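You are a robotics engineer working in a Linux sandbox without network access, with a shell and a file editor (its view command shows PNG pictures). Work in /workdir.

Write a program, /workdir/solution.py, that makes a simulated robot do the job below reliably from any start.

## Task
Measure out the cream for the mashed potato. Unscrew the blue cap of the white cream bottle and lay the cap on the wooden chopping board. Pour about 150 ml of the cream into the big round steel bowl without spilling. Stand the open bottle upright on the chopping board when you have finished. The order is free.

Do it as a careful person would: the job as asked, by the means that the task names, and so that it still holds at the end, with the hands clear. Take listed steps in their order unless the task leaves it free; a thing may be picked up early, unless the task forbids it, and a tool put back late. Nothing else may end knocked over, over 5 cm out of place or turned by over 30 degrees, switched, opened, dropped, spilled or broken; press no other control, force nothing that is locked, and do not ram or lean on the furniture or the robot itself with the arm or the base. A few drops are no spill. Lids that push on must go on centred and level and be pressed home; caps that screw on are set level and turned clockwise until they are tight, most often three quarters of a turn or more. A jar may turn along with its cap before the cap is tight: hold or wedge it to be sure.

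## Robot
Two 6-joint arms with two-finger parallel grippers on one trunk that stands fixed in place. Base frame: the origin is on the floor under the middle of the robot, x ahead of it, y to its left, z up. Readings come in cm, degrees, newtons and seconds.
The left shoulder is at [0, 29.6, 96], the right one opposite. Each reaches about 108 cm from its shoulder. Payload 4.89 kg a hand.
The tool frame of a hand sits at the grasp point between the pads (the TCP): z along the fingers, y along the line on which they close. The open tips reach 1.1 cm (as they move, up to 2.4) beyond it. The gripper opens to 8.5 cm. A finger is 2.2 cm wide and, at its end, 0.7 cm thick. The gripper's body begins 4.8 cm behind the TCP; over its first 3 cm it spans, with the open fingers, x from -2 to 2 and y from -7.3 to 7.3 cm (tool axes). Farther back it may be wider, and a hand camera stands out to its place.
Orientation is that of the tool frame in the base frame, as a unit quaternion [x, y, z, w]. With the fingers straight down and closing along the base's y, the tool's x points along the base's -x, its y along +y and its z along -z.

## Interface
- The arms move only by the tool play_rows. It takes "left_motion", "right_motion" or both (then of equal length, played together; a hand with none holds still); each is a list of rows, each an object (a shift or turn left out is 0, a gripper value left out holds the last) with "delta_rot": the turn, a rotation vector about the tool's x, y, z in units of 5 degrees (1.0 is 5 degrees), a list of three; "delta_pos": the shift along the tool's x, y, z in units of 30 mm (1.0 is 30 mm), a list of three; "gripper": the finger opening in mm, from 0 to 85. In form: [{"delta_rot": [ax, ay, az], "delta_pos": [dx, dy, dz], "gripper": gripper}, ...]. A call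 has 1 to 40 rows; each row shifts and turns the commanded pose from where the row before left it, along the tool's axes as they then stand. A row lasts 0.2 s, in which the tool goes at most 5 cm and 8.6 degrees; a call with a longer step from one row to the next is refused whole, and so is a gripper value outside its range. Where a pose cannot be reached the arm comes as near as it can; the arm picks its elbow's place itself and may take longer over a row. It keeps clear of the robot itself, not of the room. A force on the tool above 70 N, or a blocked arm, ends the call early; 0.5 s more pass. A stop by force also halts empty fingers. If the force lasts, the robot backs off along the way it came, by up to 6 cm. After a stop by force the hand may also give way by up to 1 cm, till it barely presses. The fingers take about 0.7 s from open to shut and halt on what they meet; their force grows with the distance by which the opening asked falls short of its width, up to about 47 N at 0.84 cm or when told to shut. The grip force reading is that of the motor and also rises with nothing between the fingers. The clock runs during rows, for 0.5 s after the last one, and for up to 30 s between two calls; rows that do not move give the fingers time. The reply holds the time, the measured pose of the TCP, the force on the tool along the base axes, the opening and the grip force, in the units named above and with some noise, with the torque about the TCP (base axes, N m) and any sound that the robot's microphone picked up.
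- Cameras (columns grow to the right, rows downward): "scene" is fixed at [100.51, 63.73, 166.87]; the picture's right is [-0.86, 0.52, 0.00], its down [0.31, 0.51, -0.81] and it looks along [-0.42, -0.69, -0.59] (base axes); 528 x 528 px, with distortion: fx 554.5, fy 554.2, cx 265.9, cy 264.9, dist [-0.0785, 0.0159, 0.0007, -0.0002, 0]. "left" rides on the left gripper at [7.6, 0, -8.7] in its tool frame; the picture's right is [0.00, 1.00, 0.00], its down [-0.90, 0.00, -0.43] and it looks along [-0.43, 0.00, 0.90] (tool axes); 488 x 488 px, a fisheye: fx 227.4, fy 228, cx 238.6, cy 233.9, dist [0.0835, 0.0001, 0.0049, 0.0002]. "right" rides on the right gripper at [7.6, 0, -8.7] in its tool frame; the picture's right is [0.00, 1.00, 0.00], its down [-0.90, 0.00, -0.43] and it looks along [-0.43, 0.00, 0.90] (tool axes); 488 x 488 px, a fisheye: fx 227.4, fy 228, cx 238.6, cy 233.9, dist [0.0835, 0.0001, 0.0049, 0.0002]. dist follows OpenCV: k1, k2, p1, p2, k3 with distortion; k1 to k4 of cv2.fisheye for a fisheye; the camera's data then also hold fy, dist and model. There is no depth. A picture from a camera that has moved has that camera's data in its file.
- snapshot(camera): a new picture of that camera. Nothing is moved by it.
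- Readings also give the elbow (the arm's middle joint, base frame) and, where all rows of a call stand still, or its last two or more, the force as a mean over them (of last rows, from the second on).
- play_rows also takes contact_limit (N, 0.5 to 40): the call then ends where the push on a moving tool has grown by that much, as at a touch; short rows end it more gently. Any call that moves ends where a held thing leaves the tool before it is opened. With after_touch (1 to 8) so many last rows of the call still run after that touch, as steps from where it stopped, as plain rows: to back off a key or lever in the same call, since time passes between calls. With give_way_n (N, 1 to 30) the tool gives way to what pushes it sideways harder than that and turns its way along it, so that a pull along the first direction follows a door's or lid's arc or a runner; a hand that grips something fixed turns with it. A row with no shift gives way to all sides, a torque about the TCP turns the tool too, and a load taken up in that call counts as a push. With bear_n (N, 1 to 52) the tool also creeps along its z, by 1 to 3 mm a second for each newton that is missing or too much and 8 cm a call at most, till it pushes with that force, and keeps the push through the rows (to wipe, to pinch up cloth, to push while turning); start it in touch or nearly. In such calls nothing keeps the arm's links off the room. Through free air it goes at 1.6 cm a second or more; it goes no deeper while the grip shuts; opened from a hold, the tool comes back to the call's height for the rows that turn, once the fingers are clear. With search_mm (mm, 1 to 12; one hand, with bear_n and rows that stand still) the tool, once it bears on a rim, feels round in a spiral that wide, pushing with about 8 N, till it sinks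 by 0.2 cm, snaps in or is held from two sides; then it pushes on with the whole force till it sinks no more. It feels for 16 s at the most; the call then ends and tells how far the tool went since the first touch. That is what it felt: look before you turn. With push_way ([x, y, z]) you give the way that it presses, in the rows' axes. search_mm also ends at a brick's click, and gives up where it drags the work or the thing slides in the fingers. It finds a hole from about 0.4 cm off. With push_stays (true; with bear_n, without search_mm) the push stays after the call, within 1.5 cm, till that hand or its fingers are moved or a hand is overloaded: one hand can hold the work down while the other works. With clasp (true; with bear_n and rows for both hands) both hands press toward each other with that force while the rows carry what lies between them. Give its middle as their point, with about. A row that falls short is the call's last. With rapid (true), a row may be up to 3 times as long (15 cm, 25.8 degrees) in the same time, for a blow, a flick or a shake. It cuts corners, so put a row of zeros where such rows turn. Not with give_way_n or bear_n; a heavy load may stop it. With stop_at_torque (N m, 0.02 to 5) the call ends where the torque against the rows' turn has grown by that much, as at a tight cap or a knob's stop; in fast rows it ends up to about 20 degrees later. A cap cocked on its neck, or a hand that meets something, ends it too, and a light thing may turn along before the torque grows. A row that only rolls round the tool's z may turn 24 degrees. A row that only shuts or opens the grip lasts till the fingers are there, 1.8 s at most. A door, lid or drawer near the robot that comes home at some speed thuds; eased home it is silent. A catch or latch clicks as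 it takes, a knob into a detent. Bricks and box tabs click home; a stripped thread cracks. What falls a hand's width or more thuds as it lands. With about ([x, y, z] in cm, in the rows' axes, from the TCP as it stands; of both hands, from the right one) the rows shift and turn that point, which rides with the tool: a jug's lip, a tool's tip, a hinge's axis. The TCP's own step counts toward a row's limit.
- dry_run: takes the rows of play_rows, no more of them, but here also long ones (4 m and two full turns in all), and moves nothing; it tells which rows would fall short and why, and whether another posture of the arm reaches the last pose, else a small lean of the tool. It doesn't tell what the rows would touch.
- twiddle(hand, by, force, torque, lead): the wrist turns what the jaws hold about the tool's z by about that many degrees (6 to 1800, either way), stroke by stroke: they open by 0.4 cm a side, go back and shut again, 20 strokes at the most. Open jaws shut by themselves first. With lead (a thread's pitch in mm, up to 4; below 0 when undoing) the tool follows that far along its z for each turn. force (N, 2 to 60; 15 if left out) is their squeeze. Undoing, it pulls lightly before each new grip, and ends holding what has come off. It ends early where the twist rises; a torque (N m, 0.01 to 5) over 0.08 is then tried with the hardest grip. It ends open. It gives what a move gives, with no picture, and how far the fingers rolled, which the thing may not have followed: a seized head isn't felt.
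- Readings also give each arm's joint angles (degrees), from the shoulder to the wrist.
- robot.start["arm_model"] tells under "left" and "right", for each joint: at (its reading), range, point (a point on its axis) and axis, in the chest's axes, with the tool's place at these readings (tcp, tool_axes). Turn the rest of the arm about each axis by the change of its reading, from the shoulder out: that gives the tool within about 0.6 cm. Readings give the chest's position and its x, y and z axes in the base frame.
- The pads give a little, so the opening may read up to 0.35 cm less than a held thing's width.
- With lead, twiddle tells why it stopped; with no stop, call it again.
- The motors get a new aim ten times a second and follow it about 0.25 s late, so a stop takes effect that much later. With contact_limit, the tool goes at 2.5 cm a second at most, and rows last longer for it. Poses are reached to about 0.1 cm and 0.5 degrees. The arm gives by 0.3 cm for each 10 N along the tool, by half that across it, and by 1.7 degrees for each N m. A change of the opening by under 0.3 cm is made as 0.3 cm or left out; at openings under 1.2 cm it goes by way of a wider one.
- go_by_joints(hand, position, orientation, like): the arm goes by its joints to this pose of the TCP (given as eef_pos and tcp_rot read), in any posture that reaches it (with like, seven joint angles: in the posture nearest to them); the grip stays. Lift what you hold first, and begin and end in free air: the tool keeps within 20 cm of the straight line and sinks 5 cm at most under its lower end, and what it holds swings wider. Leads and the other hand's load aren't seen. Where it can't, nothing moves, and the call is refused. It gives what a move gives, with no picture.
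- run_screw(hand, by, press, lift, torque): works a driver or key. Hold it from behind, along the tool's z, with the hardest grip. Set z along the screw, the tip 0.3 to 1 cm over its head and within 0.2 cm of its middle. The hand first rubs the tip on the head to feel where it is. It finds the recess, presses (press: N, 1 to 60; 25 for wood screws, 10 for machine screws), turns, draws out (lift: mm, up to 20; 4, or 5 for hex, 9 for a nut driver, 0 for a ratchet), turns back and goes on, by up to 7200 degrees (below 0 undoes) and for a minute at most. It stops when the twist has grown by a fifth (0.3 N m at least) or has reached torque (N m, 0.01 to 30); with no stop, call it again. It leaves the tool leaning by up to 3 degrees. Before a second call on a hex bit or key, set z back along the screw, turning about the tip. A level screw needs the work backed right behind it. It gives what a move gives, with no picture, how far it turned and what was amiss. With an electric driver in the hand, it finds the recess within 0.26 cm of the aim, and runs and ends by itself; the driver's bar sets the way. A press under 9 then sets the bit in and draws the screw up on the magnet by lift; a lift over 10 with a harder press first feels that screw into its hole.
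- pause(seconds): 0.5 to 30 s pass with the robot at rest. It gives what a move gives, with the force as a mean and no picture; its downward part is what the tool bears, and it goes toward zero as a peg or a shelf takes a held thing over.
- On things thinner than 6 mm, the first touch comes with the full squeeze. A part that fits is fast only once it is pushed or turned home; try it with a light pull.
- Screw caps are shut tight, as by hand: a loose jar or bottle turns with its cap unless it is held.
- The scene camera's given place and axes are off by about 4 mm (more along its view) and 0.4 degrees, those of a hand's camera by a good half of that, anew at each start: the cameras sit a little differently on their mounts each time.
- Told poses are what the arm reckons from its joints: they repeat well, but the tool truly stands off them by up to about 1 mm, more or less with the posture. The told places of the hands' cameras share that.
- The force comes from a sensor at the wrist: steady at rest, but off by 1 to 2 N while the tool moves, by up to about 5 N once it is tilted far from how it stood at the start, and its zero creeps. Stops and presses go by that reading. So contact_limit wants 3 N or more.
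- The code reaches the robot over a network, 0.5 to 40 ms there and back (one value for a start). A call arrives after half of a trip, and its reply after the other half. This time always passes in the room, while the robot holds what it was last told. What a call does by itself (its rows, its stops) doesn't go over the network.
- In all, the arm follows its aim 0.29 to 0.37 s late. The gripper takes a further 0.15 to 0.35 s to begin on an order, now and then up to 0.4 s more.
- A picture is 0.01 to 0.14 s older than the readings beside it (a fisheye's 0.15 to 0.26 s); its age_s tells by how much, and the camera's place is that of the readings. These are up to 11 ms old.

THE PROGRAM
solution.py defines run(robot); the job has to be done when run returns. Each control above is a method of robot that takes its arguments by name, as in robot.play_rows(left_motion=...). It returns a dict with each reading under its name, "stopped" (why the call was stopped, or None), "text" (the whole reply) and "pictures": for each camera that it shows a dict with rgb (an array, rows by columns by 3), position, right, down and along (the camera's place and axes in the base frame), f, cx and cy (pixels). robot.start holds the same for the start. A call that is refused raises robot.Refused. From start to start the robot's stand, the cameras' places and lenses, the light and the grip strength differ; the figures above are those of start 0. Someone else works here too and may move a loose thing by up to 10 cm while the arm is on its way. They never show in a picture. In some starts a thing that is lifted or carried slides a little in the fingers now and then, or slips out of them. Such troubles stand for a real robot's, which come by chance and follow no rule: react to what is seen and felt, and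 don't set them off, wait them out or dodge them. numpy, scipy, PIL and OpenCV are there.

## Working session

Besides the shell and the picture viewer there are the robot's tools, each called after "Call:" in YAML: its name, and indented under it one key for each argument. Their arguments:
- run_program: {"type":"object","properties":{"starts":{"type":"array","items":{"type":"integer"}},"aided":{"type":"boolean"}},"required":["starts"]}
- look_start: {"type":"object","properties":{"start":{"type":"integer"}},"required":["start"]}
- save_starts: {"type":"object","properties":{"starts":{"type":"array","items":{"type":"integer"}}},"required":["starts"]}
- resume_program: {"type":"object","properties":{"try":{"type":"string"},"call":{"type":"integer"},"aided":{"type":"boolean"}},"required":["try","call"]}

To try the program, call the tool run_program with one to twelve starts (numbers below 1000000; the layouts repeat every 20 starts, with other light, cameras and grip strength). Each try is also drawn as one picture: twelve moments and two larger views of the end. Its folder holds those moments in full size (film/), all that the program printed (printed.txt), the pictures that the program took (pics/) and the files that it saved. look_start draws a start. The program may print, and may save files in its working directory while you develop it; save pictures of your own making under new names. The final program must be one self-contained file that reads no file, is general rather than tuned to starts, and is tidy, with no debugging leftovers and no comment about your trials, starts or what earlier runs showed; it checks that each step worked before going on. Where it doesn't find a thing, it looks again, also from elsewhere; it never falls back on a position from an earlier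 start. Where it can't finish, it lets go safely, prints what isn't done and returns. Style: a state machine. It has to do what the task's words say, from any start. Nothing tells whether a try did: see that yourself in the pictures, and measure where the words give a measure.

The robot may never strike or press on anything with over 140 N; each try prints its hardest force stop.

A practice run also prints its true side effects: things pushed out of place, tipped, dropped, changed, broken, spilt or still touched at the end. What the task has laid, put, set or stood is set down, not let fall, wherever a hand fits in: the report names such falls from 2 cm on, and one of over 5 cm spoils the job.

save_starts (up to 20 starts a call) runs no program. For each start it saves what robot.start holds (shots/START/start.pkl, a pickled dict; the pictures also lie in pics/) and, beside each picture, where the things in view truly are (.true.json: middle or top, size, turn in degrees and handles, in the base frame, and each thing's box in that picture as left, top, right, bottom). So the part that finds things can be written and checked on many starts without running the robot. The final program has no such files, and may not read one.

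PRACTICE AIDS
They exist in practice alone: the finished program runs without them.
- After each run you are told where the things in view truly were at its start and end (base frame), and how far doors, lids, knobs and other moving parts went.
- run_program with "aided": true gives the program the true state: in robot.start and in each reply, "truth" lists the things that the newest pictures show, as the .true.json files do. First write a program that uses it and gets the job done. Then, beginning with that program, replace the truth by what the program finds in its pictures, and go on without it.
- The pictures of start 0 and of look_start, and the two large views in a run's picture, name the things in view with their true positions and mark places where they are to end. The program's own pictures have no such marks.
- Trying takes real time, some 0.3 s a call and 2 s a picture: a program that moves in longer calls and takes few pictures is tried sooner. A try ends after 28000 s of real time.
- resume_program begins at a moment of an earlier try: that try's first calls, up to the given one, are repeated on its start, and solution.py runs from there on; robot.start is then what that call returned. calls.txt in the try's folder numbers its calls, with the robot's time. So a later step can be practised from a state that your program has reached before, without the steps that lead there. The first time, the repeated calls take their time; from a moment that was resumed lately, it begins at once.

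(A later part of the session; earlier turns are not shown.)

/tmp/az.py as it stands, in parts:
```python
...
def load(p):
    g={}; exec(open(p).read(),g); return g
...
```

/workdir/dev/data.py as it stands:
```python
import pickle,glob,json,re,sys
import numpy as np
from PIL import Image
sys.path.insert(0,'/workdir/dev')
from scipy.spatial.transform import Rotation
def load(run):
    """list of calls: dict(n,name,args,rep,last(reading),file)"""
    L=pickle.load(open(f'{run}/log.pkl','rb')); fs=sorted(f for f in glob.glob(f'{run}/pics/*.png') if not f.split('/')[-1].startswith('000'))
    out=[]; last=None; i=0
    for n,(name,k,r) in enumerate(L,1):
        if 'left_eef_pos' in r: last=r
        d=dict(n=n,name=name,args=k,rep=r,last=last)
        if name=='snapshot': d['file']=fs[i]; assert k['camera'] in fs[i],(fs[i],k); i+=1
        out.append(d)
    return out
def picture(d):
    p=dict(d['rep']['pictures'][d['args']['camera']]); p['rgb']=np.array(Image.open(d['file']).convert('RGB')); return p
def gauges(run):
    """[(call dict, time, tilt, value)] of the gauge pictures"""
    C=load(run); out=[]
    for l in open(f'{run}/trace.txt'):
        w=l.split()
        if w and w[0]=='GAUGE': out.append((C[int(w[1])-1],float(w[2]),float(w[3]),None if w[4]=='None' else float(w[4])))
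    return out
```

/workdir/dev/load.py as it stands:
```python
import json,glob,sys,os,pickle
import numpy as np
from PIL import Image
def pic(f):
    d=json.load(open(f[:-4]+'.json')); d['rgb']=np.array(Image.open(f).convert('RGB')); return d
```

Call:
run_program:
  starts: [42,43,44,45,46,47,48,49,50,51,52,53]

```text
start 42: the program ran to its end; ended at 179 s after 148 calls; force stops 0; side effects: none; picture: runs/016_start42/film.png
truly, at the start (base frame, cm): cream bottle middle [70.8, -3.5, 98.7], turned 65.0 degrees; steel mixing bowl middle [73.0, 27.0, 95.9], turned 90.0 degrees; chopping board top [73.0, -29.8, 93.2], turned 90.0 degrees; cream cap middle [70.8, -3.5, 107.0], turned 65.0 degrees
truly, at the end (base frame, cm): cream bottle middle [70.5, -24.2, 102.0], turned 58.0 degrees; steel mixing bowl middle [73.0, 27.0, 95.9], turned 90.0 degrees; chopping board top [73.0, -29.8, 93.2], turned 90.0 degrees; salt mill head middle [78.5, -2.0, 102.2], turned to 0.0 degrees (shut 0.0, open 360.0); cream cap middle [71.8, -36.4, 94.0], turned -47.0 degrees; end-grain chopping board middle [73.0, -29.8, 91.6], turned 88.0 degrees; salt mill middle [78.5, -2.0, 94.9], turned 90.0 degrees; pepper mill head middle [85.8, -2.8, 102.2], turned to 0.0 degrees (shut 0.0, open 360.0)
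truly, parts that move: salt mill head turns from 0 (shut) to 360 (open) degrees: 0 at the start, 0 to 0 on the way, 0 at the end; pepper mill head turns from 0 (shut) to 360 (open) degrees: 0 at the start, 0 to 0 on the way, 0 at the end
All done. The bowl holds about 141 ml.

start 43: the program ran to its end; ended at 194 s after 159 calls; force stops 0; side effects: none; picture: runs/016_start43/film.png
truly, at the start (base frame, cm): cream bottle middle [65.8, -3.5, 98.7], turned 65.0 degrees; steel mixing bowl middle [68.0, 27.0, 95.9], turned 90.0 degrees; chopping board top [68.0, -29.8, 93.2], turned 90.0 degrees; cream cap middle [65.8, -3.5, 107.0], turned 65.0 degrees
truly, at the end (base frame, cm): cream bottle middle [66.1, -24.4, 102.0], turned 54.0 degrees; steel mixing bowl middle [68.0, 27.0, 95.9], turned 90.0 degrees; chopping board top [68.0, -29.8, 93.2], turned 90.0 degrees; salt mill head middle [73.5, -2.0, 102.2], turned to 0.0 degrees (shut 0.0, open 360.0); cream cap middle [67.4, -37.0, 94.0], turned -45.0 degrees; salt mill middle [73.5, -2.0, 94.9], turned 90.0 degrees; end-grain chopping board middle [68.0, -29.8, 91.6], turned 88.0 degrees; pepper mill head middle [80.8, -2.8, 102.2], turned to 0.0 degrees (shut 0.0, open 360.0); pepper mill middle [80.8, -2.8, 94.9], turned 90.0 degrees
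truly, parts that move: salt mill head turns from 0 (shut) to 360 (open) degrees: 0 at the start, 0 to 0 on the way, 0 at the end; pepper mill head turns from 0 (shut) to 360 (open) degrees: 0 at the start, 0 to 0 on the way, 0 at the end
All done. The bowl holds about 154 ml.

start 44: the program ran to its end; ended at 178 s after 153 calls; force stops 0; side effects: none; picture: runs/016_start44/film.png
truly, at the start (base frame, cm): cream bottle middle [65.8, -8.5, 98.7], turned 65.0 degrees; steel mixing bowl middle [68.0, 22.0, 95.9], turned 90.0 degrees; chopping board top [68.0, -34.8, 93.2], turned 90.0 degrees; cream cap middle [65.8, -8.5, 107.0], turned 65.0 degrees; end-grain chopping board middle [68.0, -34.8, 91.6], turned 87.0 degrees; salt mill head middle [73.5, -7.0, 102.2], turned to 0.0 degrees (shut 0.0, open 360.0)
truly, at the end (base frame, cm): cream bottle middle [66.7, -29.9, 102.0], turned 52.0 degrees; steel mixing bowl middle [68.0, 22.0, 95.9], turned 90.0 degrees; chopping board top [68.0, -34.8, 93.2], turned 90.0 degrees; salt mill head middle [73.5, -7.0, 102.2], turned to 0.0 degrees (shut 0.0, open 360.0); cream cap middle [67.6, -41.9, 94.0], turned -48.0 degrees; end-grain chopping board middle [68.0, -34.8, 91.6], turned 88.0 degrees; salt mill middle [73.5, -7.0, 94.9], turned 90.0 degrees; pepper mill head middle [80.8, -7.8, 102.2], turned to 0.0 degrees (shut 0.0, open 360.0); pepper mill middle [80.8, -7.8, 94.9], turned 90.0 degrees
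truly, parts that move: salt mill head turns from 0 (shut) to 360 (open) degrees: 0 at the start, 0 to 0 on the way, 0 at the end; pepper mill head turns from 0 (shut) to 360 (open) degrees: 0 at the start, 0 to 0 on the way, 0 at the end
All done. The bowl holds about 142 ml.

start 45: the program ran to its end; ended at 173 s after 155 calls; force stops 0; side effects: none; picture: runs/016_start45/film.png
truly, at the start (base frame, cm): cream bottle middle [60.8, -3.5, 98.7], turned 65.0 degrees; steel mixing bowl middle [63.0, 27.0, 95.9], turned 90.0 degrees; chopping board top [63.0, -29.8, 93.2], turned 90.0 degrees; cream cap middle [60.8, -3.5, 107.0], turned 65.0 degrees; salt mill head middle [68.5, -2.0, 102.2], turned to 0.0 degrees (shut 0.0, open 360.0); end-grain chopping board middle [63.0, -29.8, 91.6], turned 87.0 degrees; salt mill middle [68.5, -2.0, 94.9], turned 90.0 degrees; pepper mill head middle [75.8, -2.8, 102.2], turned to 0.0 degrees (shut 0.0, open 360.0)
truly, at the end (base frame, cm): cream bottle middle [61.1, -25.9, 102.0], turned 50.0 degrees; steel mixing bowl middle [63.0, 27.0, 95.9], turned 90.0 degrees; chopping board top [63.0, -29.8, 93.2], turned 90.0 degrees; salt mill head middle [68.5, -2.0, 102.2], turned to 0.0 degrees (shut 0.0, open 360.0); salt mill middle [68.5, -2.0, 94.9], turned 90.0 degrees; pepper mill head middle [75.8, -2.8, 102.2], turned to 0.0 degrees (shut 0.0, open 360.0); cream cap middle [63.0, -37.6, 94.0], turned -48.0 degrees; end-grain chopping board middle [63.0, -29.8, 91.6], turned 88.0 degrees; pepper mill middle [75.8, -2.8, 94.9], turned 90.0 degrees; butter block middle [65.0, -58.2, 93.2]
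truly, parts that move: salt mill head turns from 0 (shut) to 360 (open) degrees: 0 at the start, 0 to 0 on the way, 0 at the end; pepper mill head turns from 0 (shut) to 360 (open) degrees: 0 at the start, 0 to 0 on the way, 0 at the end
All done. The bowl holds about 169 ml.

start 46: the program ran to its end; ended at 186 s after 159 calls; force stops 0; side effects: none; picture: runs/016_start46/film.png
truly, at the start (base frame, cm): cream bottle middle [70.8, -3.5, 98.7], turned 65.0 degrees; steel mixing bowl middle [73.0, 27.0, 95.9], turned 90.0 degrees; chopping board top [73.0, -29.8, 93.2], turned 90.0 degrees; cream cap middle [70.8, -3.5, 107.0], turned 65.0 degrees
truly, at the end (base frame, cm): cream bottle middle [71.2, -25.0, 102.0], turned 55.0 degrees; steel mixing bowl middle [73.0, 27.0, 95.9], turned 90.0 degrees; chopping board top [73.0, -29.8, 93.2], turned 90.0 degrees; salt mill head middle [78.5, -2.0, 102.2], turned to 0.0 degrees (shut 0.0, open 360.0); cream cap middle [72.6, -36.6, 94.0], turned -47.0 degrees; end-grain chopping board middle [73.0, -29.8, 91.6], turned 88.0 degrees; salt mill middle [78.5, -2.0, 94.9], turned 90.0 degrees; pepper mill head middle [85.8, -2.8, 102.2], turned to 0.0 degrees (shut 0.0, open 360.0)
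truly, parts that move: salt mill head turns from 0 (shut) to 360 (open) degrees: 0 at the start, 0 to 0 on the way, 0 at the end; pepper mill head turns from 0 (shut) to 360 (open) degrees: 0 at the start, 0 to 0 on the way, 0 at the end
All done. The bowl holds about 160 ml.

start 47: the program ran to its end; ended at 173 s after 149 calls; force stops 0; side effects: none; picture: runs/016_start47/film.png
truly, at the start (base frame, cm): cream bottle middle [65.8, -3.5, 98.7], turned 65.0 degrees; steel mixing bowl middle [68.0, 27.0, 95.9], turned 90.0 degrees; chopping board top [68.0, -29.8, 93.2], turned 90.0 degrees; cream cap middle [65.8, -3.5, 107.0], turned 65.0 degrees
truly, at the end (base frame, cm): cream bottle middle [66.8, -25.8, 102.0], turned 54.0 degrees; steel mixing bowl middle [68.0, 27.0, 95.9], turned 90.0 degrees; chopping board top [68.0, -29.8, 93.2], turned 90.0 degrees; salt mill head middle [73.5, -2.0, 102.2], turned to 0.0 degrees (shut 0.0, open 360.0); cream cap middle [67.4, -36.7, 94.0], turned -46.0 degrees; salt mill middle [73.5, -2.0, 94.9], turned 90.0 degrees; end-grain chopping board middle [68.0, -29.8, 91.6], turned 88.0 degrees; pepper mill head middle [80.8, -2.8, 102.2], turned to 0.0 degrees (shut 0.0, open 360.0); pepper mill middle [80.8, -2.8, 94.9], turned 90.0 degrees
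truly, parts that move: salt mill head turns from 0 (shut) to 360 (open) degrees: 0 at the start, 0 to 0 on the way, 0 at the end; pepper mill head turns from 0 (shut) to 360 (open) degrees: 0 at the start, 0 to 0 on the way, 0 at the end
All done. The bowl holds about 150 ml.

start 48: the program ran to its end; ended at 171 s after 148 calls; force stops 0; side effects: none; picture: runs/016_start48/film.png
truly, at the start (base frame, cm): cream bottle middle [65.8, -8.5, 98.7], turned 65.0 degrees; steel mixing bowl middle [68.0, 22.0, 95.9], turned 90.0 degrees; chopping board top [68.0, -34.8, 93.2], turned 90.0 degrees; cream cap middle [65.8, -8.5, 107.0], turned 65.0 degrees; end-grain chopping board middle [68.0, -34.8, 91.6], turned 87.0 degrees
truly, at the end (base frame, cm): cream bottle middle [65.9, -30.4, 102.0], turned 52.0 degrees; steel mixing bowl middle [68.0, 22.0, 95.9], turned 90.0 degrees; chopping board top [68.0, -34.8, 93.2], turned 90.0 degrees; salt mill head middle [73.5, -7.0, 102.2], turned to 0.0 degrees (shut 0.0, open 360.0); cream cap middle [67.4, -42.6, 94.0], turned -48.0 degrees; salt mill middle [73.5, -7.0, 94.9], turned 90.0 degrees; end-grain chopping board middle [68.0, -34.8, 91.6], turned 87.0 degrees; pepper mill head middle [80.8, -7.8, 102.2], turned to 0.0 degrees (shut 0.0, open 360.0); pepper mill middle [80.8, -7.8, 94.9], turned 90.0 degrees
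truly, parts that move: salt mill head turns from 0 (shut) to 360 (open) degrees: 0 at the start, 0 to 0 on the way, 0 at the end; pepper mill head turns from 0 (shut) to 360 (open) degrees: 0 at the start, 0 to 0 on the way, 0 at the end
All done. The bowl holds about 144 ml.

start 49: the program ran to its end; ended at 182 s after 151 calls; force stops 0; side effects: none; picture: runs/016_start49/film.png
truly, at the start (base frame, cm): cream bottle middle [60.8, -3.5, 98.7], turned 65.0 degrees; steel mixing bowl middle [63.0, 27.0, 95.9], turned 90.0 degrees; chopping board top [63.0, -29.8, 93.2], turned 90.0 degrees; cream cap middle [60.8, -3.5, 107.0], turned 65.0 degrees
truly, at the end (base frame, cm): cream bottle middle [62.4, -25.3, 102.0], turned 52.0 degrees; steel mixing bowl middle [63.0, 27.0, 95.9], turned 90.0 degrees; chopping board top [63.0, -29.8, 93.2], turned 90.0 degrees; salt mill head middle [68.5, -2.0, 102.2], turned to 0.0 degrees (shut 0.0, open 360.0); salt mill middle [68.5, -2.0, 94.9], turned 90.0 degrees; pepper mill head middle [75.8, -2.8, 102.2], turned to 0.0 degrees (shut 0.0, open 360.0); cream cap middle [62.9, -36.4, 94.0], turned -50.0 degrees; end-grain chopping board middle [63.0, -29.8, 91.6], turned 88.0 degrees; pepper mill middle [75.8, -2.8, 94.9], turned 90.0 degrees; butter block middle [65.0, -58.2, 93.2]
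truly, parts that move: salt mill head turns from 0 (shut) to 360 (open) degrees: 0 at the start, 0 to 0 on the way, 0 at the end; pepper mill head turns from 0 (shut) to 360 (open) degrees: 0 at the start, 0 to 0 on the way, 0 at the end
All done. The bowl holds about 152 ml.

start 50: the program ran to its end; ended at 176 s after 150 calls; force stops 0; side effects: none; picture: runs/016_start50/film.png
truly, at the start (base frame, cm): cream bottle middle [70.8, -3.5, 98.7], turned 65.0 degrees; steel mixing bowl middle [73.0, 27.0, 95.9], turned 90.0 degrees; chopping board top [73.0, -29.8, 93.2], turned 90.0 degrees; cream cap middle [70.8, -3.5, 107.0], turned 65.0 degrees
truly, at the end (base frame, cm): cream bottle middle [71.8, -25.6, 102.0], turned 55.0 degrees; steel mixing bowl middle [73.0, 27.0, 95.9], turned 90.0 degrees; chopping board top [73.0, -29.8, 93.2], turned 90.0 degrees; salt mill head middle [78.5, -2.0, 102.2], turned to 0.0 degrees (shut 0.0, open 360.0); cream cap middle [72.4, -37.1, 94.0], turned -47.0 degrees; end-grain chopping board middle [73.0, -29.8, 91.6], turned 87.0 degrees; salt mill middle [78.5, -2.0, 94.9], turned 90.0 degrees; pepper mill head middle [85.8, -2.8, 102.2], turned to 0.0 degrees (shut 0.0, open 360.0)
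truly, parts that move: salt mill head turns from 0 (shut) to 360 (open) degrees: 0 at the start, 0 to 0 on the way, 0 at the end; pepper mill head turns from 0 (shut) to 360 (open) degrees: 0 at the start, 0 to 0 on the way, 0 at the end
All done. The bowl holds about 159 ml.

start 51: the program ran to its end; ended at 178 s after 150 calls; force stops 0; side effects: none; picture: runs/016_start51/film.png
truly, at the start (base frame, cm): cream bottle middle [65.8, -3.5, 98.7], turned 65.0 degrees; steel mixing bowl middle [68.0, 27.0, 95.9], turned 90.0 degrees; chopping board top [68.0, -29.8, 93.2], turned 90.0 degrees; cream cap middle [65.8, -3.5, 107.0], turned 65.0 degrees
truly, at the end (base frame, cm): cream bottle middle [66.5, -24.9, 102.0], turned 53.0 degrees; steel mixing bowl middle [68.0, 27.0, 95.9], turned 90.0 degrees; chopping board top [68.0, -29.8, 93.2], turned 90.0 degrees; salt mill head middle [73.5, -2.0, 102.2], turned to 0.0 degrees (shut 0.0, open 360.0); cream cap middle [67.8, -37.0, 94.0], turned -46.0 degrees; salt mill middle [73.5, -2.0, 94.9], turned 90.0 degrees; end-grain chopping board middle [68.0, -29.8, 91.6], turned 88.0 degrees; pepper mill head middle [80.8, -2.8, 102.2], turned to 0.0 degrees (shut 0.0, open 360.0); pepper mill middle [80.8, -2.8, 94.9], turned 90.0 degrees
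truly, parts that move: salt mill head turns from 0 (shut) to 360 (open) degrees: 0 at the start, 0 to 0 on the way, 0 at the end; pepper mill head turns from 0 (shut) to 360 (open) degrees: 0 at the start, 0 to 0 on the way, 0 at the end
All done. The bowl holds about 142 ml.

start 52: the program ran to its end; ended at 177 s after 152 calls; force stops 0; side effects: none; picture: runs/016_start52/film.png
truly, at the start (base frame, cm): cream bottle middle [65.8, -8.5, 98.7], turned 65.0 degrees; steel mixing bowl middle [68.0, 22.0, 95.9], turned 90.0 degrees; chopping board top [68.0, -34.8, 93.2], turned 90.0 degrees; cream cap middle [65.8, -8.5, 107.0], turned 65.0 degrees
truly, at the end (base frame, cm): cream bottle middle [66.1, -30.4, 102.0], turned 52.0 degrees; steel mixing bowl middle [68.0, 22.0, 95.9], turned 90.0 degrees; chopping board top [68.0, -34.8, 93.2], turned 90.0 degrees; salt mill head middle [73.5, -7.0, 102.2], turned to 0.0 degrees (shut 0.0, open 360.0); cream cap middle [67.5, -42.5, 94.0], turned -48.0 degrees; end-grain chopping board middle [68.0, -34.8, 91.6], turned 88.0 degrees; salt mill middle [73.5, -7.0, 94.9], turned 90.0 degrees; pepper mill head middle [80.8, -7.8, 102.2], turned to 0.0 degrees (shut 0.0, open 360.0); pepper mill middle [80.8, -7.8, 94.9], turned 90.0 degrees
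truly, parts that move: salt mill head turns from 0 (shut) to 360 (open) degrees: 0 at the start, 0 to 0 on the way, 0 at the end; pepper mill head turns from 0 (shut) to 360 (open) degrees: 0 at the start, 0 to 0 on the way, 0 at the end
All done. The bowl holds about 157 ml.

start 53: the program ran to its end; ended at 176 s after 148 calls; force stops 0; side effects: none; picture: runs/016_start53/film.png
truly, at the start (base frame, cm): cream bottle middle [60.8, -3.5, 98.7], turned 65.0 degrees; steel mixing bowl middle [63.0, 27.0, 95.9], turned 90.0 degrees; chopping board top [63.0, -29.8, 93.2], turned 90.0 degrees; cream cap middle [60.8, -3.5, 107.0], turned 65.0 degrees; salt mill head middle [68.5, -2.0, 102.2], turned to 0.0 degrees (shut 0.0, open 360.0); end-grain chopping board middle [63.0, -29.8, 91.6], turned 87.0 degrees; salt mill middle [68.5, -2.0, 94.9], turned 90.0 degrees; pepper mill head middle [75.8, -2.8, 102.2], turned to 0.0 degrees (shut 0.0, open 360.0); pepper mill middle [75.8, -2.8, 94.9], turned 90.0 degrees
truly, at the end (base frame, cm): cream bottle middle [62.4, -25.0, 102.0], turned 52.0 degrees; steel mixing bowl middle [63.0, 27.0, 95.9], turned 90.0 degrees; chopping board top [63.0, -29.8, 93.2], turned 90.0 degrees; salt mill head middle [68.5, -2.0, 102.2], turned to 0.0 degrees (shut 0.0, open 360.0); salt mill middle [68.5, -2.0, 94.9], turned 90.0 degrees; pepper mill head middle [75.8, -2.8, 102.2], turned to 0.0 degrees (shut 0.0, open 360.0); cream cap middle [63.6, -37.0, 94.0], turned -47.0 degrees; end-grain chopping board middle [63.0, -29.8, 91.6], turned 88.0 degrees; pepper mill middle [75.8, -2.8, 94.9], turned 90.0 degrees; butter block middle [65.0, -58.2, 93.2]
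truly, parts that move: salt mill head turns from 0 (shut) to 360 (open) degrees: 0 at the start, 0 to 0 on the way, 0 at the end; pepper mill head turns from 0 (shut) to 360 (open) degrees: 0 at the start, 0 to 0 on the way, 0 at the end
All done. The bowl holds about 146 ml.
```

```bash
cd /workdir; cat dev/flow.py dev/mc.py; sed -n 60,135p runs/016_start45/calls.txt | tr '\n' ';'; ls runs/016_start45; cat runs/016_start45/pics/110_right.json | head -50
```

```text
import sys; sys.path.insert(0,'dev')
from data import *
from scipy.optimize import least_squares
np.set_printoptions(precision=2,suppress=True,linewidth=220)
out=pickle.load(open('/tmp/p2.pkl','rb'))
W0={1:4.14,2:3.84,3:4.25,4:4.5,5:4.1,6:3.4,7:3.65,8:3.85,9:3.64,10:4.52,11:3.57,12:3.43}
W1={1:2.34,2:.52,3:2.4,4:2.76,5:2.5,6:.45,7:1.47,8:2.75,9:1.9,10:2.52,11:1.43,12:.5}
def track(s):
    C=load(f'runs/006_start{s}'); G=gauges(f'runs/006_start{s}'); T=[];A=[]
    ang=lambda r: np.degrees(np.arccos(Rotation.from_quat(r['left_tcp_rot']).as_matrix()[2,0]))
    for d in C[G[0][0]['n']-2:G[-1][0]['n']]:
        if d['name']=='play_rows':
            n=len(d['args']['left_motion']); t=d['rep']['time']
            if A: T+=[t-0.5-0.2*n+0.3]; A+=[A[-1]]
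            T+=[t-0.2]; A+=[ang(d['rep'])]
    return np.array(T),np.array(A)
TR={s:track(s) for s in out}
ts=np.arange(0,26,0.05)
TH=np.array([np.interp(ts+TR[s][0][0],*TR[s]) for s in out])
def Vrest(r,p): return p[0]+p[1]*(r-8.4)+p[2]*(r-8.4)**2
def rrest(V,p):
    rr=np.linspace(5.5,10,200); return np.interp(V,np.maximum.accumulate(Vrest(rr,p)),rr)
def cap(th,q): return np.maximum(q[0]+q[1]*(th-80)+q[2]*(th-80)**2*np.sign(1)+q[6]*(th-80)**3,0)
def flowrate(V,th,q): return q[3]*(np.maximum(V-cap(th,q),0)/50)**q[4]
def sim(V0,TH,q):
    V=V0.copy(); o=[]
    for k in range(TH.shape[1]):
        V=V-np.minimum(flowrate(V,TH[:,k],q)*0.05,V); o.append(V0-V)
    return np.array(o).T
def res(x,show=False):
    p=x[:3]; q=x[3:10]; f=x[10:13]; V0=x[13:]; O=sim(V0,TH,q); r=[]
    for i,s in enumerate(out):
        R=np.array(out[s]); fin=R[-3:,2].mean(); fl=R[:-3][R[:-3,3]>0.42]
        Vd=np.interp(fl[:,0]-TR[s][0][0]-q[5],ts,O[i])
        pred=f[0]*(np.maximum(Vd,1)/100)**(f[1]+f[2]*np.log(np.maximum(Vd,1)/100))
        e=(pred-fl[:,2]); r+=list(e/np.where(fl[:,2]<6.6,0.3,0.1))
        r+=[(O[i,-1]-Vrest(fin,p))/4,(V0[i]-(W0[s]-0.47)*102)/14,(V0[i]-O[i,-1]-(W1[s]-.47)*102)/14]
        if show: print(s,'V0 %.0f (w %.0f) out %.0f gauge %.0f weighed %.0f r %.2f'%(V0[i],(W0[s]-.47)*102,O[i,-1],Vrest(fin,p),(W0[s]-W1[s])*102,fin),e)
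    r+=[(q[5]-0.5)/0.1,(p[2]-20)/15]
    return np.array(r)
if __name__=='__main__':
    x=np.r_[178,115,15, 200,-14,0.1,15,1.8,0.5,0, 7.4,0.22,0,[(W0[s]-.47)*102 for s in out]]
    fit=least_squares(res,x,loss='soft_l1',x_scale=np.abs(x)*.1+.01); res(fit.x,True); print(fit.x[:13].round(4).tolist(),np.sqrt(np.mean(fit.fun**2)))
    pickle.dump(fit.x,open('dev/flow.pkl','wb'))
    print([(r,round(Vrest(r,fit.x[:3]))) for r in (7.4,7.6,7.8,8,8.1,8.2,8.3,8.4,8.6,9,9.5)]); print([(t,round(cap(t,fit.x[3:10]))) for t in range(55,101,5)])
import pickle,numpy as np
x=pickle.load(open('dev/flow.pkl','rb')); q=x[3:10]; f=x[10:13]
def cap(th): 
    th=np.maximum(th,66)-80+0.0
    return np.maximum(q[0]+q[1]*th+q[2]*th**2+q[6]*th**3,0)
def capx(th): return cap(th)+np.maximum(66-th,0)*7.5
rf=lambda V:f[0]*(max(V,1)/100)**(f[1]+f[2]*np.log(max(V,1)/100))
VV=np.arange(5,400,5.); RR=[rf(v) for v in VV]
class P:
    def __init__(s,rng):
        s.rng=rng; s.V0=s.V=rng.uniform(290,450); s.t=0; s.T=[0];s.A=[50]; s.hist=[0]; s.gap=rng.uniform(0.1,0.25); s.k=rng.uniform(.85,1.15); s.bias=rng.normal(0,.04); s.cmd=50; s.flowtime=0
    def run(s,dt):
        for i in range(int(round(dt/.05))):
            s.t+=.05; th=np.interp(s.t,s.T,s.A); Q=s.k*q[3]*(max(s.V-capx(th),0)/50)**q[4]; s.V-=Q*.05; s.hist.append(s.V0-s.V)
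    def tilt(s,a,turn=6):
        n=max(1,int(np.ceil(1.5*abs(a-s.cmd)/turn))); s.T+=[s.t+.3,s.t+.3+.2*n]; s.A+=[s.A[-1],a+s.rng.normal(0,.2)]; s.cmd=a; s.run(.2*n+.5)
    def look(s):
        V=s.hist[max(0,len(s.hist)-11)]; s.run(s.gap); r=rf(V)+s.rng.normal(0,.1 if V>65 else .25)+s.bias
        return np.interp(r,RR,VV) if V>s.rng.uniform(12,30) else 0
    def rest(s): s.run(2.5); return s.hist[-1]+s.rng.normal(0,2)
def trial(rng,dry,gain,lo,hi,after,alpha):
    p=P(rng); a=50; est=0; rate=0
    while a<100:
        v=p.look()
        est=v if est<60 else alpha*v+(1-alpha)*(est+rate)
        if est>=150-after: break
        st=dry if v==0 else np.clip(gain*(150-est)/14,lo,hi); a+=st; rate=16; p.tilt(a)
    p.tilt(a-16,8.4); first=p.rest(); n=0; v=first
    while v<140 and n<4:
        n+=1; a+=0.3+(150-v)/14*0.5; p.tilt(a); p.run(0.6); p.tilt(a-16,8.4); v=p.rest()
    return first,p.hist[-1],p.t,n
for par in [(2.5,.28,.5,2.5,35,1),(2.5,.12,.5,2.5,25,1),(2.5,.12,.5,2.5,28,.5),(2.5,0,.8,2.5,28,.5),(2.5,0,.6,2.5,25,.5),(2.0,0,.7,2.5,25,.5),(2.0,0,.7,2.5,25,1),(2.5,0,.7,2.5,28,1),(2.5,0,.5,2.5,24,1)]:
    rng=np.random.default_rng(0); R=np.array([trial(rng,*par) for _ in range(200)])
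    print(par,'first %.0f±%.1f [%.0f %.0f] final %.0f±%.1f [%.0f %.0f] time %.1f topups %.2f'%(R[:,0].mean(),R[:,0].std(),R[:,0].min(),R[:,0].max(),R[:,1].mean(),R[:,1].std(),R[:,1].min(),R[:,1].max(),R[:,2].mean(),R[:,3].mean()))
print([(v,round(rf(v),2)) for v in (10,20,40,60,80,100,120,140,160,200,300)])
60 86.3 s play_rows;61 86.4 s snapshot;62 87.4 s play_rows;63 88.4 s pause;64 88.4 s snapshot;65 91.2 s play_rows;66 92.2 s pause;67 92.2 s snapshot;68 93.1 s play_rows;69 93.9 s play_rows;70 94.9 s pause;71 94.9 s snapshot;72 94.9 s snapshot;73 99.3 s play_rows;74 100.3 s pause;75 100.3 s snapshot;76 106.3 s play_rows;77 107.3 s pause;78 107.3 s snapshot;79 110.8 s play_rows;80 110.8 s snapshot;81 111.7 s play_rows;82 111.7 s snapshot;83 112.6 s play_rows;84 112.6 s snapshot;85 113.5 s play_rows;86 113.5 s snapshot;87 114.3 s play_rows;88 114.3 s snapshot;89 115.2 s play_rows;90 115.2 s snapshot;91 116.1 s play_rows;92 116.1 s snapshot;93 117.0 s play_rows;94 117.0 s snapshot;95 117.9 s play_rows;96 117.9 s snapshot;97 118.8 s play_rows;98 118.8 s snapshot;99 119.7 s play_rows;100 119.7 s snapshot;101 120.5 s play_rows;102 120.5 s snapshot;103 121.4 s play_rows;104 121.4 s snapshot;105 122.3 s play_rows;106 122.3 s snapshot;107 123.2 s play_rows;108 123.2 s snapshot;109 124.1 s play_rows;110 124.1 s snapshot;111 125.0 s play_rows;112 125.0 s snapshot;113 125.8 s play_rows;114 125.8 s snapshot;115 126.7 s play_rows;116 126.7 s snapshot;117 128.0 s play_rows;118 130.0 s pause;119 130.0 s snapshot;120 131.1 s pause;121 131.1 s snapshot;122 132.2 s pause;123 132.2 s snapshot;124 136.5 s play_rows;125 137.5 s play_rows;126 138.7 s play_rows;127 143.3 s play_rows;128 144.3 s pause;129 144.3 s snapshot;130 144.3 s snapshot;131 144.4 s snapshot;132 146.6 s play_rows;133 146.6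 s dry_run;134 153.2 s play_rows;135 154.2 s pause;calls.txt
film
film.png
pics
printed.txt
solution.pycat: runs/016_start45/pics/110_right.json: No such file or directory
```

```bash
cd /workdir && cat > dev/seq.py <<'EOF'
import sys,glob; sys.path.insert(0,'dev')
g={}; exec(open('dev/final.py').read(),g)
from load import *
np.set_printoptions(precision=2,suppress=True,linewidth=250)
def seq(d):
    fs=[f for f in sorted(glob.glob(d+'/pics/*_right.png')) if json.load(open(f[:-4]+'.json'))['position'][1]>5 and not f.endswith('000_right.png')]
    out=[]; rim=None
    for f in fs:
        p=pic(f); v=g['View'](p)
        if rim is None:
            ring=g['find_bowl'](v,np.array([68,25,0.]),15,90.)[0]; rim=g['locate_rim'](v,[ring,*(ring+g['circle'](6))]); continue
        r,s=g['fit_pool'](v,rim); out.append((p.get('time_s',p.get('time')),r,s))
    return np.array(out,float)
if __name__=='__main__':
    for d in sys.argv[1:]:
        S=seq(d); m=S[:,2]>0.3
        print(d[5:],' '.join(f'{t-S[m][0,0]:.1f}:{r:.2f}' for t,r,s in S[m]))
EOF
python -c "
import json;print(json.load(open('/workdir/runs/016_start45/pics/000_right.json')).keys())"; python dev/seq.py runs/016_start* runs/012_start*
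```

```text
dict_keys(['position', 'right', 'down', 'along', 'f', 'cx', 'cy', 'fy', 'dist', 'model', 'age_s'])
016_start42 nan:4.77 nan:5.98 nan:6.91 nan:7.12 nan:7.52 nan:7.76 nan:8.05 nan:8.04 nan:8.06
016_start43 nan:4.79 nan:6.62 nan:6.52 nan:7.21 nan:7.17 nan:7.66 nan:7.96 nan:7.99 nan:7.97 nan:8.24 nan:8.15 nan:8.11
016_start44 nan:4.95 nan:5.93 nan:6.67 nan:7.25 nan:7.31 nan:7.72 nan:8.07 nan:8.06 nan:8.06
016_start45 nan:4.58 nan:5.37 nan:6.60 nan:6.83 nan:7.36 nan:7.40 nan:7.68 nan:8.29 nan:8.29 nan:8.26
016_start46 nan:6.31 nan:7.04 nan:6.90 nan:7.25 nan:7.47 nan:8.05 nan:8.03 nan:8.02 nan:8.24 nan:8.21 nan:8.20
016_start47 nan:5.30 nan:6.43 nan:6.51 nan:6.78 nan:7.18 nan:7.48 nan:7.58 nan:8.13 nan:8.12 nan:8.11
016_start48 nan:4.66 nan:6.28 nan:6.83 nan:7.24 nan:7.61 nan:8.08 nan:8.07 nan:8.07
016_start49 nan:4.58 nan:6.31 nan:6.80 nan:6.79 nan:7.03 nan:7.26 nan:7.46 nan:7.75 nan:8.15 nan:8.15 nan:8.12
016_start50 nan:5.13 nan:6.49 nan:6.93 nan:7.41 nan:7.54 nan:7.74 nan:8.21 nan:8.20 nan:8.18
016_start51 nan:4.62 nan:5.82 nan:6.54 nan:6.88 nan:7.38 nan:7.68 nan:8.07 nan:8.06 nan:8.06
016_start52 nan:4.44 nan:5.93 nan:7.02 nan:6.92 nan:7.47 nan:7.47 nan:7.69 nan:8.18 nan:8.16 nan:8.19
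016_start53 nan:4.76 nan:6.13 nan:6.81 nan:7.12 nan:7.40 nan:7.73 nan:8.10 nan:8.09 nan:8.08
012_start30 nan:5.09 nan:6.39 nan:6.92 nan:7.15 nan:7.55 nan:7.29 nan:7.80 nan:8.09 nan:8.07 nan:8.07
012_start31 nan:5.20 nan:6.41 nan:6.94 nan:7.37 nan:7.73 nan:8.11 nan:8.09 nan:8.07
012_start32 nan:5.25 nan:6.55 nan:6.85 nan:7.37 nan:7.63 nan:8.14 nan:8.12 nan:8.13
012_start33 nan:4.65 nan:5.64 nan:6.45 nan:6.79 nan:7.08 nan:7.38 nan:7.78 nan:8.14 nan:8.12 nan:8.10
012_start34 nan:4.93 nan:6.93 nan:6.81 nan:7.52 nan:7.67 nan:7.69 nan:8.16 nan:8.15 nan:8.13
012_start35 nan:5.30 nan:6.17 nan:6.73 nan:6.97 nan:7.62 nan:7.98 nan:7.97 nan:7.96 nan:8.19 nan:8.18 nan:8.14
012_start36 nan:5.03 nan:6.43 nan:6.89 nan:6.92 nan:7.35 nan:7.64 nan:7.93 nan:7.93 nan:7.95 nan:8.15 nan:8.10 nan:8.10
012_start37 nan:4.49 nan:5.99 nan:6.65 nan:7.09 nan:7.38 nan:7.69 nan:8.10 nan:8.07 nan:8.07
012_start38 nan:5.08 nan:5.94 nan:7.11 nan:7.05 nan:7.64 nan:7.99 nan:7.98 nan:7.98 nan:8.16 nan:8.15 nan:8.16Traceback (most recent call last):
  File "/workdir/dev/seq.py", line 16, in <module>
    S=seq(d); m=S[:,2]>0.3
                ~^^^^^
IndexError: too many indices for array: array is 1-dimensional, but 2 were indexed
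```

```bash
cd /workdir && for d in runs/007_* runs/008_*; do echo $d $(grep -h "^END" $d/trace.txt) $(grep fit_pool $d/trace.txt | tail -3 | sed 's/.*(\([0-9.]\{4\}\)[0-9]*, .*/\1/' ); done; python - <<'EOF'
import pickle
log=pickle.load(open('/workdir/runs/014_start10/log.pkl','rb'))
T={}
for n,k,r in log:
    for t in r.get('truth') or []: T[t['name']]=t
for n in ('steel mixing bowl','cream bottle'): print(T[n])
print(list(T))
for n,k,r in log:
    if n=='pause': print(r['text'][:900]); break
EOF
```

```text
runs/007_start13 END 0.0 []
runs/007_start14 END 154.21009358995857 [[4.31, 4.34, 4.28], [2.41, 2.59, 2.69]] 8.24 8.22 8.20
runs/007_start15 END 156.43486622066663 [[4.14, 4.89, 3.98], [2.24, 1.98, 2.24]] 8.29 8.23 8.24
runs/007_start16 END 152.6495310704343 [[3.46, 3.45, 3.39], [1.7, 1.73, 1.51]] 8.22 8.21 8.17
runs/007_start17 END 0.0 []
runs/007_start18 END 160.95907792146912 [[3.38, 3.34, 3.31], [1.86, 1.99, 1.7]] 8.31 8.28 8.26
runs/007_start19 END 0.0 []
runs/007_start20 END 0.0 []
runs/007_start21 END 0.0 []
runs/007_start22 END 158.1827895584396 [[3.37, 3.53, 3.4], [1.73, 2.1, 1.79]] 8.31 8.25 8.25
runs/007_start23 END 0.0 []
runs/007_start24 END 0.0 []
runs/008_start13 END 156.23805213458013 [[4.03, 3.9, 4.06], [2.6, 2.38, 2.77]] 8.17 8.20 8.15
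runs/008_start17 END 149.7349379552002 [[4.28, 4.21, 4.05], [2.79, 2.62, 2.33]] 8.14 8.12 8.11
runs/008_start19 END 147.77212579855413 [[3.31, 3.34, 3.21], [1.93, 1.86, 1.6]] 8.13 8.10 8.10
runs/008_start20 END 162.90608815148616 [[3.65, 3.25, 3.61], [1.82, 1.7, 1.69]] 8.24 8.23 8.23
runs/008_start21 END 147.64306990347654 [[3.26, 3.49, 3.72], [2.56, 2.11, 1.81]] 8.08 8.10 8.13
runs/008_start23 END 146.49844363638837 [[4.28, 4.48, 3.95], [2.57, 2.85, 2.97]] 8.09 8.10 8.05
runs/008_start24 END 153.59568402379657 [[4.46, 4.35, 4.38], [2.7, 2.59, 3.28]] 8.19 8.15 8.11
runs/008_start25 END 155.5809410785029 [[3.88, 4.12, 4.3], [2.23, 2.61, 2.55]] 8.17 8.17 8.16
runs/008_start26 END 153.7006920626375 [[3.96, 3.94, 4.39], [2.97, 2.44, 2.61]] 8.18 8.15 8.14
runs/008_start27 END 148.38377539297082 [[3.17, 4.04, 4.06], [2.35, 1.89, 2.82]] 8.11 8.10 8.11
runs/008_start28 END 161.26267927820237 [[3.91, 3.74, 3.18], [2.17, 2.25, 2.02]] 8.23 8.21 8.21
runs/008_start29 END 145.72899124235303 [[3.29, 3.24, 3.48], [1.77, 1.62, 1.96]] 8.11 8.08 8.08
{'name': 'steel mixing bowl', 'centre': [73.0, 27.0, 95.9], 'size': [29.4, 29.4, 11.8], 'yaw': 90.0, 'tilt': 0, 'foot_top_z': [90.0, 101.8]}
{'name': 'cream bottle', 'centre': [72.6, -24.7, 102.0], 'size': [6.9, 6.9, 17.4], 'yaw': 56.0, 'tilt': 0, 'foot_top_z': [93.3, 110.7]}
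['cream bottle', 'steel mixing bowl', 'chopping board', 'cream cap', 'end-grain chopping board', 'salt mill head', 'pepper mill head', 'salt mill', 'pepper mill', 'butter block', 'butter paper', 'potato foil', 'potato tray', 'potato masher', 'serving spoon']
time: 4.9
left_eef_pos: [39.97, 13.94, 127.99]
left_tcp_rot: [0.001, 1.0, 0.0, 0.002]
left_contact_force: [-0.3, 0.1, 0.3]
left_mean force: [-0.07, 0.11, 0.2]
left_torque: [0.0, -0.05, 0.01]
left_width: 8.53
left_finger_force: 0.1
left_joint angles: [21.9, -6.3, 0.0, 75.5, 69.3, 90.1, 21.8]
left_elbow: [1.41, 43.11, 138.19]
right_eef_pos: [58.0, -33.99, 130.01]
right_tcp_rot: [0.0, 1.0, 0.001, 0.0]
right_contact_force: [-0.4, 0.1, -0.3]
right_mean force: [-0.33, 0.13, -0.24]
right_torque: [-0.02, -0.06, 0.0]
right_width: 8.53
right_finger_force: 0.0
right_joint angles: [-6.1, 6.9, 0.0, 59.0, 65.9, 89.9, -6.0]
right_elbow: [11.12, -41.8, 138.2]
chest position: [-0.01, 0.02, 95.99]
chest axes: [[1.0, 0.0, 0.0], [0.0, 1.0, 0.0], [0.0, 0.0, 1.0]]
```

```bash
cd /workdir && cat > dev/wt.py <<'EOF'
import glob,pickle,os,re,numpy as np
from scipy.spatial.transform import Rotation as Ro
np.set_printoptions(precision=2,suppress=True,linewidth=220)
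RR=(5.4, 6.35, 7.35, 7.8, 8.0, 8.2, 8.4, 8.7, 9.4, 10.3); VV=(20, 42, 83, 113, 135, 159, 183, 222, 320, 480)
rows=[]
for d in sorted(glob.glob('runs/0*')):
    if int(d[5:8])<7 or not os.path.exists(d+'/log.pkl') or not os.path.exists(d+'/trace.txt'): continue
    tr=open(d+'/trace.txt').read()
    if 'STATE pour' not in tr or 'STATE stand_bottle' not in tr or 'recover' in tr[tr.index('STATE pour'):]: continue
    r=np.median([float(x) for x in re.findall(r'fit_pool \(([0-9.]+),',tr)[-3:]]); ml=np.interp(r,RR,VV)
    log=pickle.load(open(d+'/log.pkl','rb')); st=[(int(l.split()[2]),l.split()[1]) for l in tr.splitlines() if l.startswith('STATE')]
    p0=[j for j,s in st if s=='pour'][0]; p1=[j for j,s in st if s=='stand_bottle'][0]
    A=[];B=[]
    for i,(n,k,rep) in enumerate(log):
        if 'left_eef_pos' not in rep: continue
        ax=Ro.from_quat(rep['left_tcp_rot']).as_matrix()
        if ax[2,0]<0.999 or rep['left_eef_pos'][2]<109 or not 6.5<rep['left_width']<7.1 or n!='pause': continue
        (A if i<p0 else B if i>=p1 else []).append((rep['time'],rep['left_mean force'][2]))
    if A and B:
        A=np.array(A);B=np.array(B); A=A[A[:,0]>A[-1,0]-20]
        w=(B[:,1].mean()-A[:,1].mean())/9.81*1000; rows.append((ml,w)); print(d[5:],round(ml),round(w),A[:,1],B[:,1])
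R=np.array(rows); e=R[:,1]-R[:,0]; print(len(R),R.mean(0),'diff',e.mean(),'sd',e.std(),'se',e.std()/len(e)**.5,'median',np.median(e))
EOF
python dev/wt.py
```

```text
007_start14 162 219 [-0.8  -0.83 -0.35 -0.62] [1.08 1.91]
007_start15 164 200 [-6.83 -6.84 -6.13 -6.41] [-4.37 -4.82]
007_start16 161 177 [-6.65 -6.64 -6.38 -6.36] [-5.04 -4.51]
007_start18 169 176 [-5.81 -5.83 -5.11 -5.49] [-3.49 -4.18]
007_start22 166 171 [-8.97 -8.96 -8.93 -8.82] [-7.46 -7.03]
008_start13 156 145 [-3.51 -3.61 -3.15 -3.13] [-1.77 -2.08]
008_start17 150 140 [-5.25 -5.13 -4.34 -4.56] [-3.08 -3.82]
008_start19 148 136 [-0.14 -0.14  0.9   0.83] [2.11 1.29]
008_start20 163 163 [-2.67 -2.64 -2.28 -2.03] [-0.55 -1.07]
008_start21 148 155 [-5.58 -5.42 -5.25 -5.48] [-3.69 -4.13]
008_start23 146 163 [-5.95 -6.02 -5.86 -6.12] [-4.44 -4.34]
008_start24 154 176 [-5.79 -5.71 -5.36 -5.37] [-3.89 -3.78]
008_start25 156 138 [-4.51 -4.67 -4.27 -4.43] [-3.01 -3.23]
008_start26 154 183 [-2.42 -2.65 -2.3  -2.43] [-1.16 -0.15]
008_start27 148 144 [-1.44 -1.28 -0.78 -2.1 ] [ 0.49 -0.47]
008_start28 161 120 [-2.11 -2.01 -1.1  -0.99] [ 0.29 -1.05]
008_start29 146 151 [-5.05 -5.07 -5.27 -5.17] [-3.89 -3.42]
009_start1 143 143 [-3.17 -2.84 -2.26 -2.41] [-0.93 -1.6 ]
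009_start10 146 196 [-5.55 -5.57 -5.21 -5.13] [-3.49 -3.39]
009_start12 158 200 [-4.6  -4.59 -4.75 -4.59] [-3.53 -1.81]
009_start2 152 193 [-3.82 -3.81 -3.15 -2.85] [-2.   -1.02]
009_start3 148 163 [-4.16 -4.13 -3.11 -3.35] [-1.96 -2.21]
009_start4 150 289 [-4.7  -4.64 -4.72 -3.84 -3.84] [-2.34 -0.68]
009_start5 151 122 [-7.31 -7.36 -6.97 -6.44] [-5.3  -6.35]
009_start6 154 199 [-0.65 -0.65 -0.12 -0.39] [1.09 1.91]
009_start8 155 201 [-1.53 -1.55 -1.33 -1.32] [0.58 0.5 ]
009_start9 151 131 [-6.9  -6.91 -6.   -6.38] [-5.12 -5.4 ]
013_start39 167 242 [-5.44 -5.41 -5.13 -4.67] [-3.31 -2.27]
013_start5 144 129 [-7.71 -7.74 -6.79 -6.87] [-5.83 -6.2 ]
013_start8 163 187 [-1.62 -1.6  -1.22 -1.51] [0.   0.69]
013_start9 151 124 [-6.97 -7.6  -6.12 -6.01] [-5.15 -5.76]
014_start10 155 201 [-5.56 -5.59 -5.43 -5.29] [-3.67 -3.33]
014_start11 150 230 [-6.39 -6.4  -5.32 -5.57] [-3.98 -3.34]
014_start14 141 156 [-0.66 -0.67 -0.59 -0.38] [0.5  1.41]
014_start17 158 113 [-4.74 -4.32 -4.7  -4.52] [-3.32 -3.6 ]
014_start39 152 189 [-4.36 -4.36 -5.2  -4.29] [-3.05 -2.35]
014_start5 157 165 [-7.79 -7.78 -7.81 -6.38 -6.89] [-5.48 -5.94]
014_start8 156 179 [-1.41 -1.42 -1.31 -0.86] [0.56 0.46]
014_start9 158 163 [-7.28 -7.28 -6.27 -6.58] [-4.92 -5.59]
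39 [154.15 171.05] diff 16.894072462374996 sd 35.36163855341716 se 5.662393897081482 median 14.626495007107678
```

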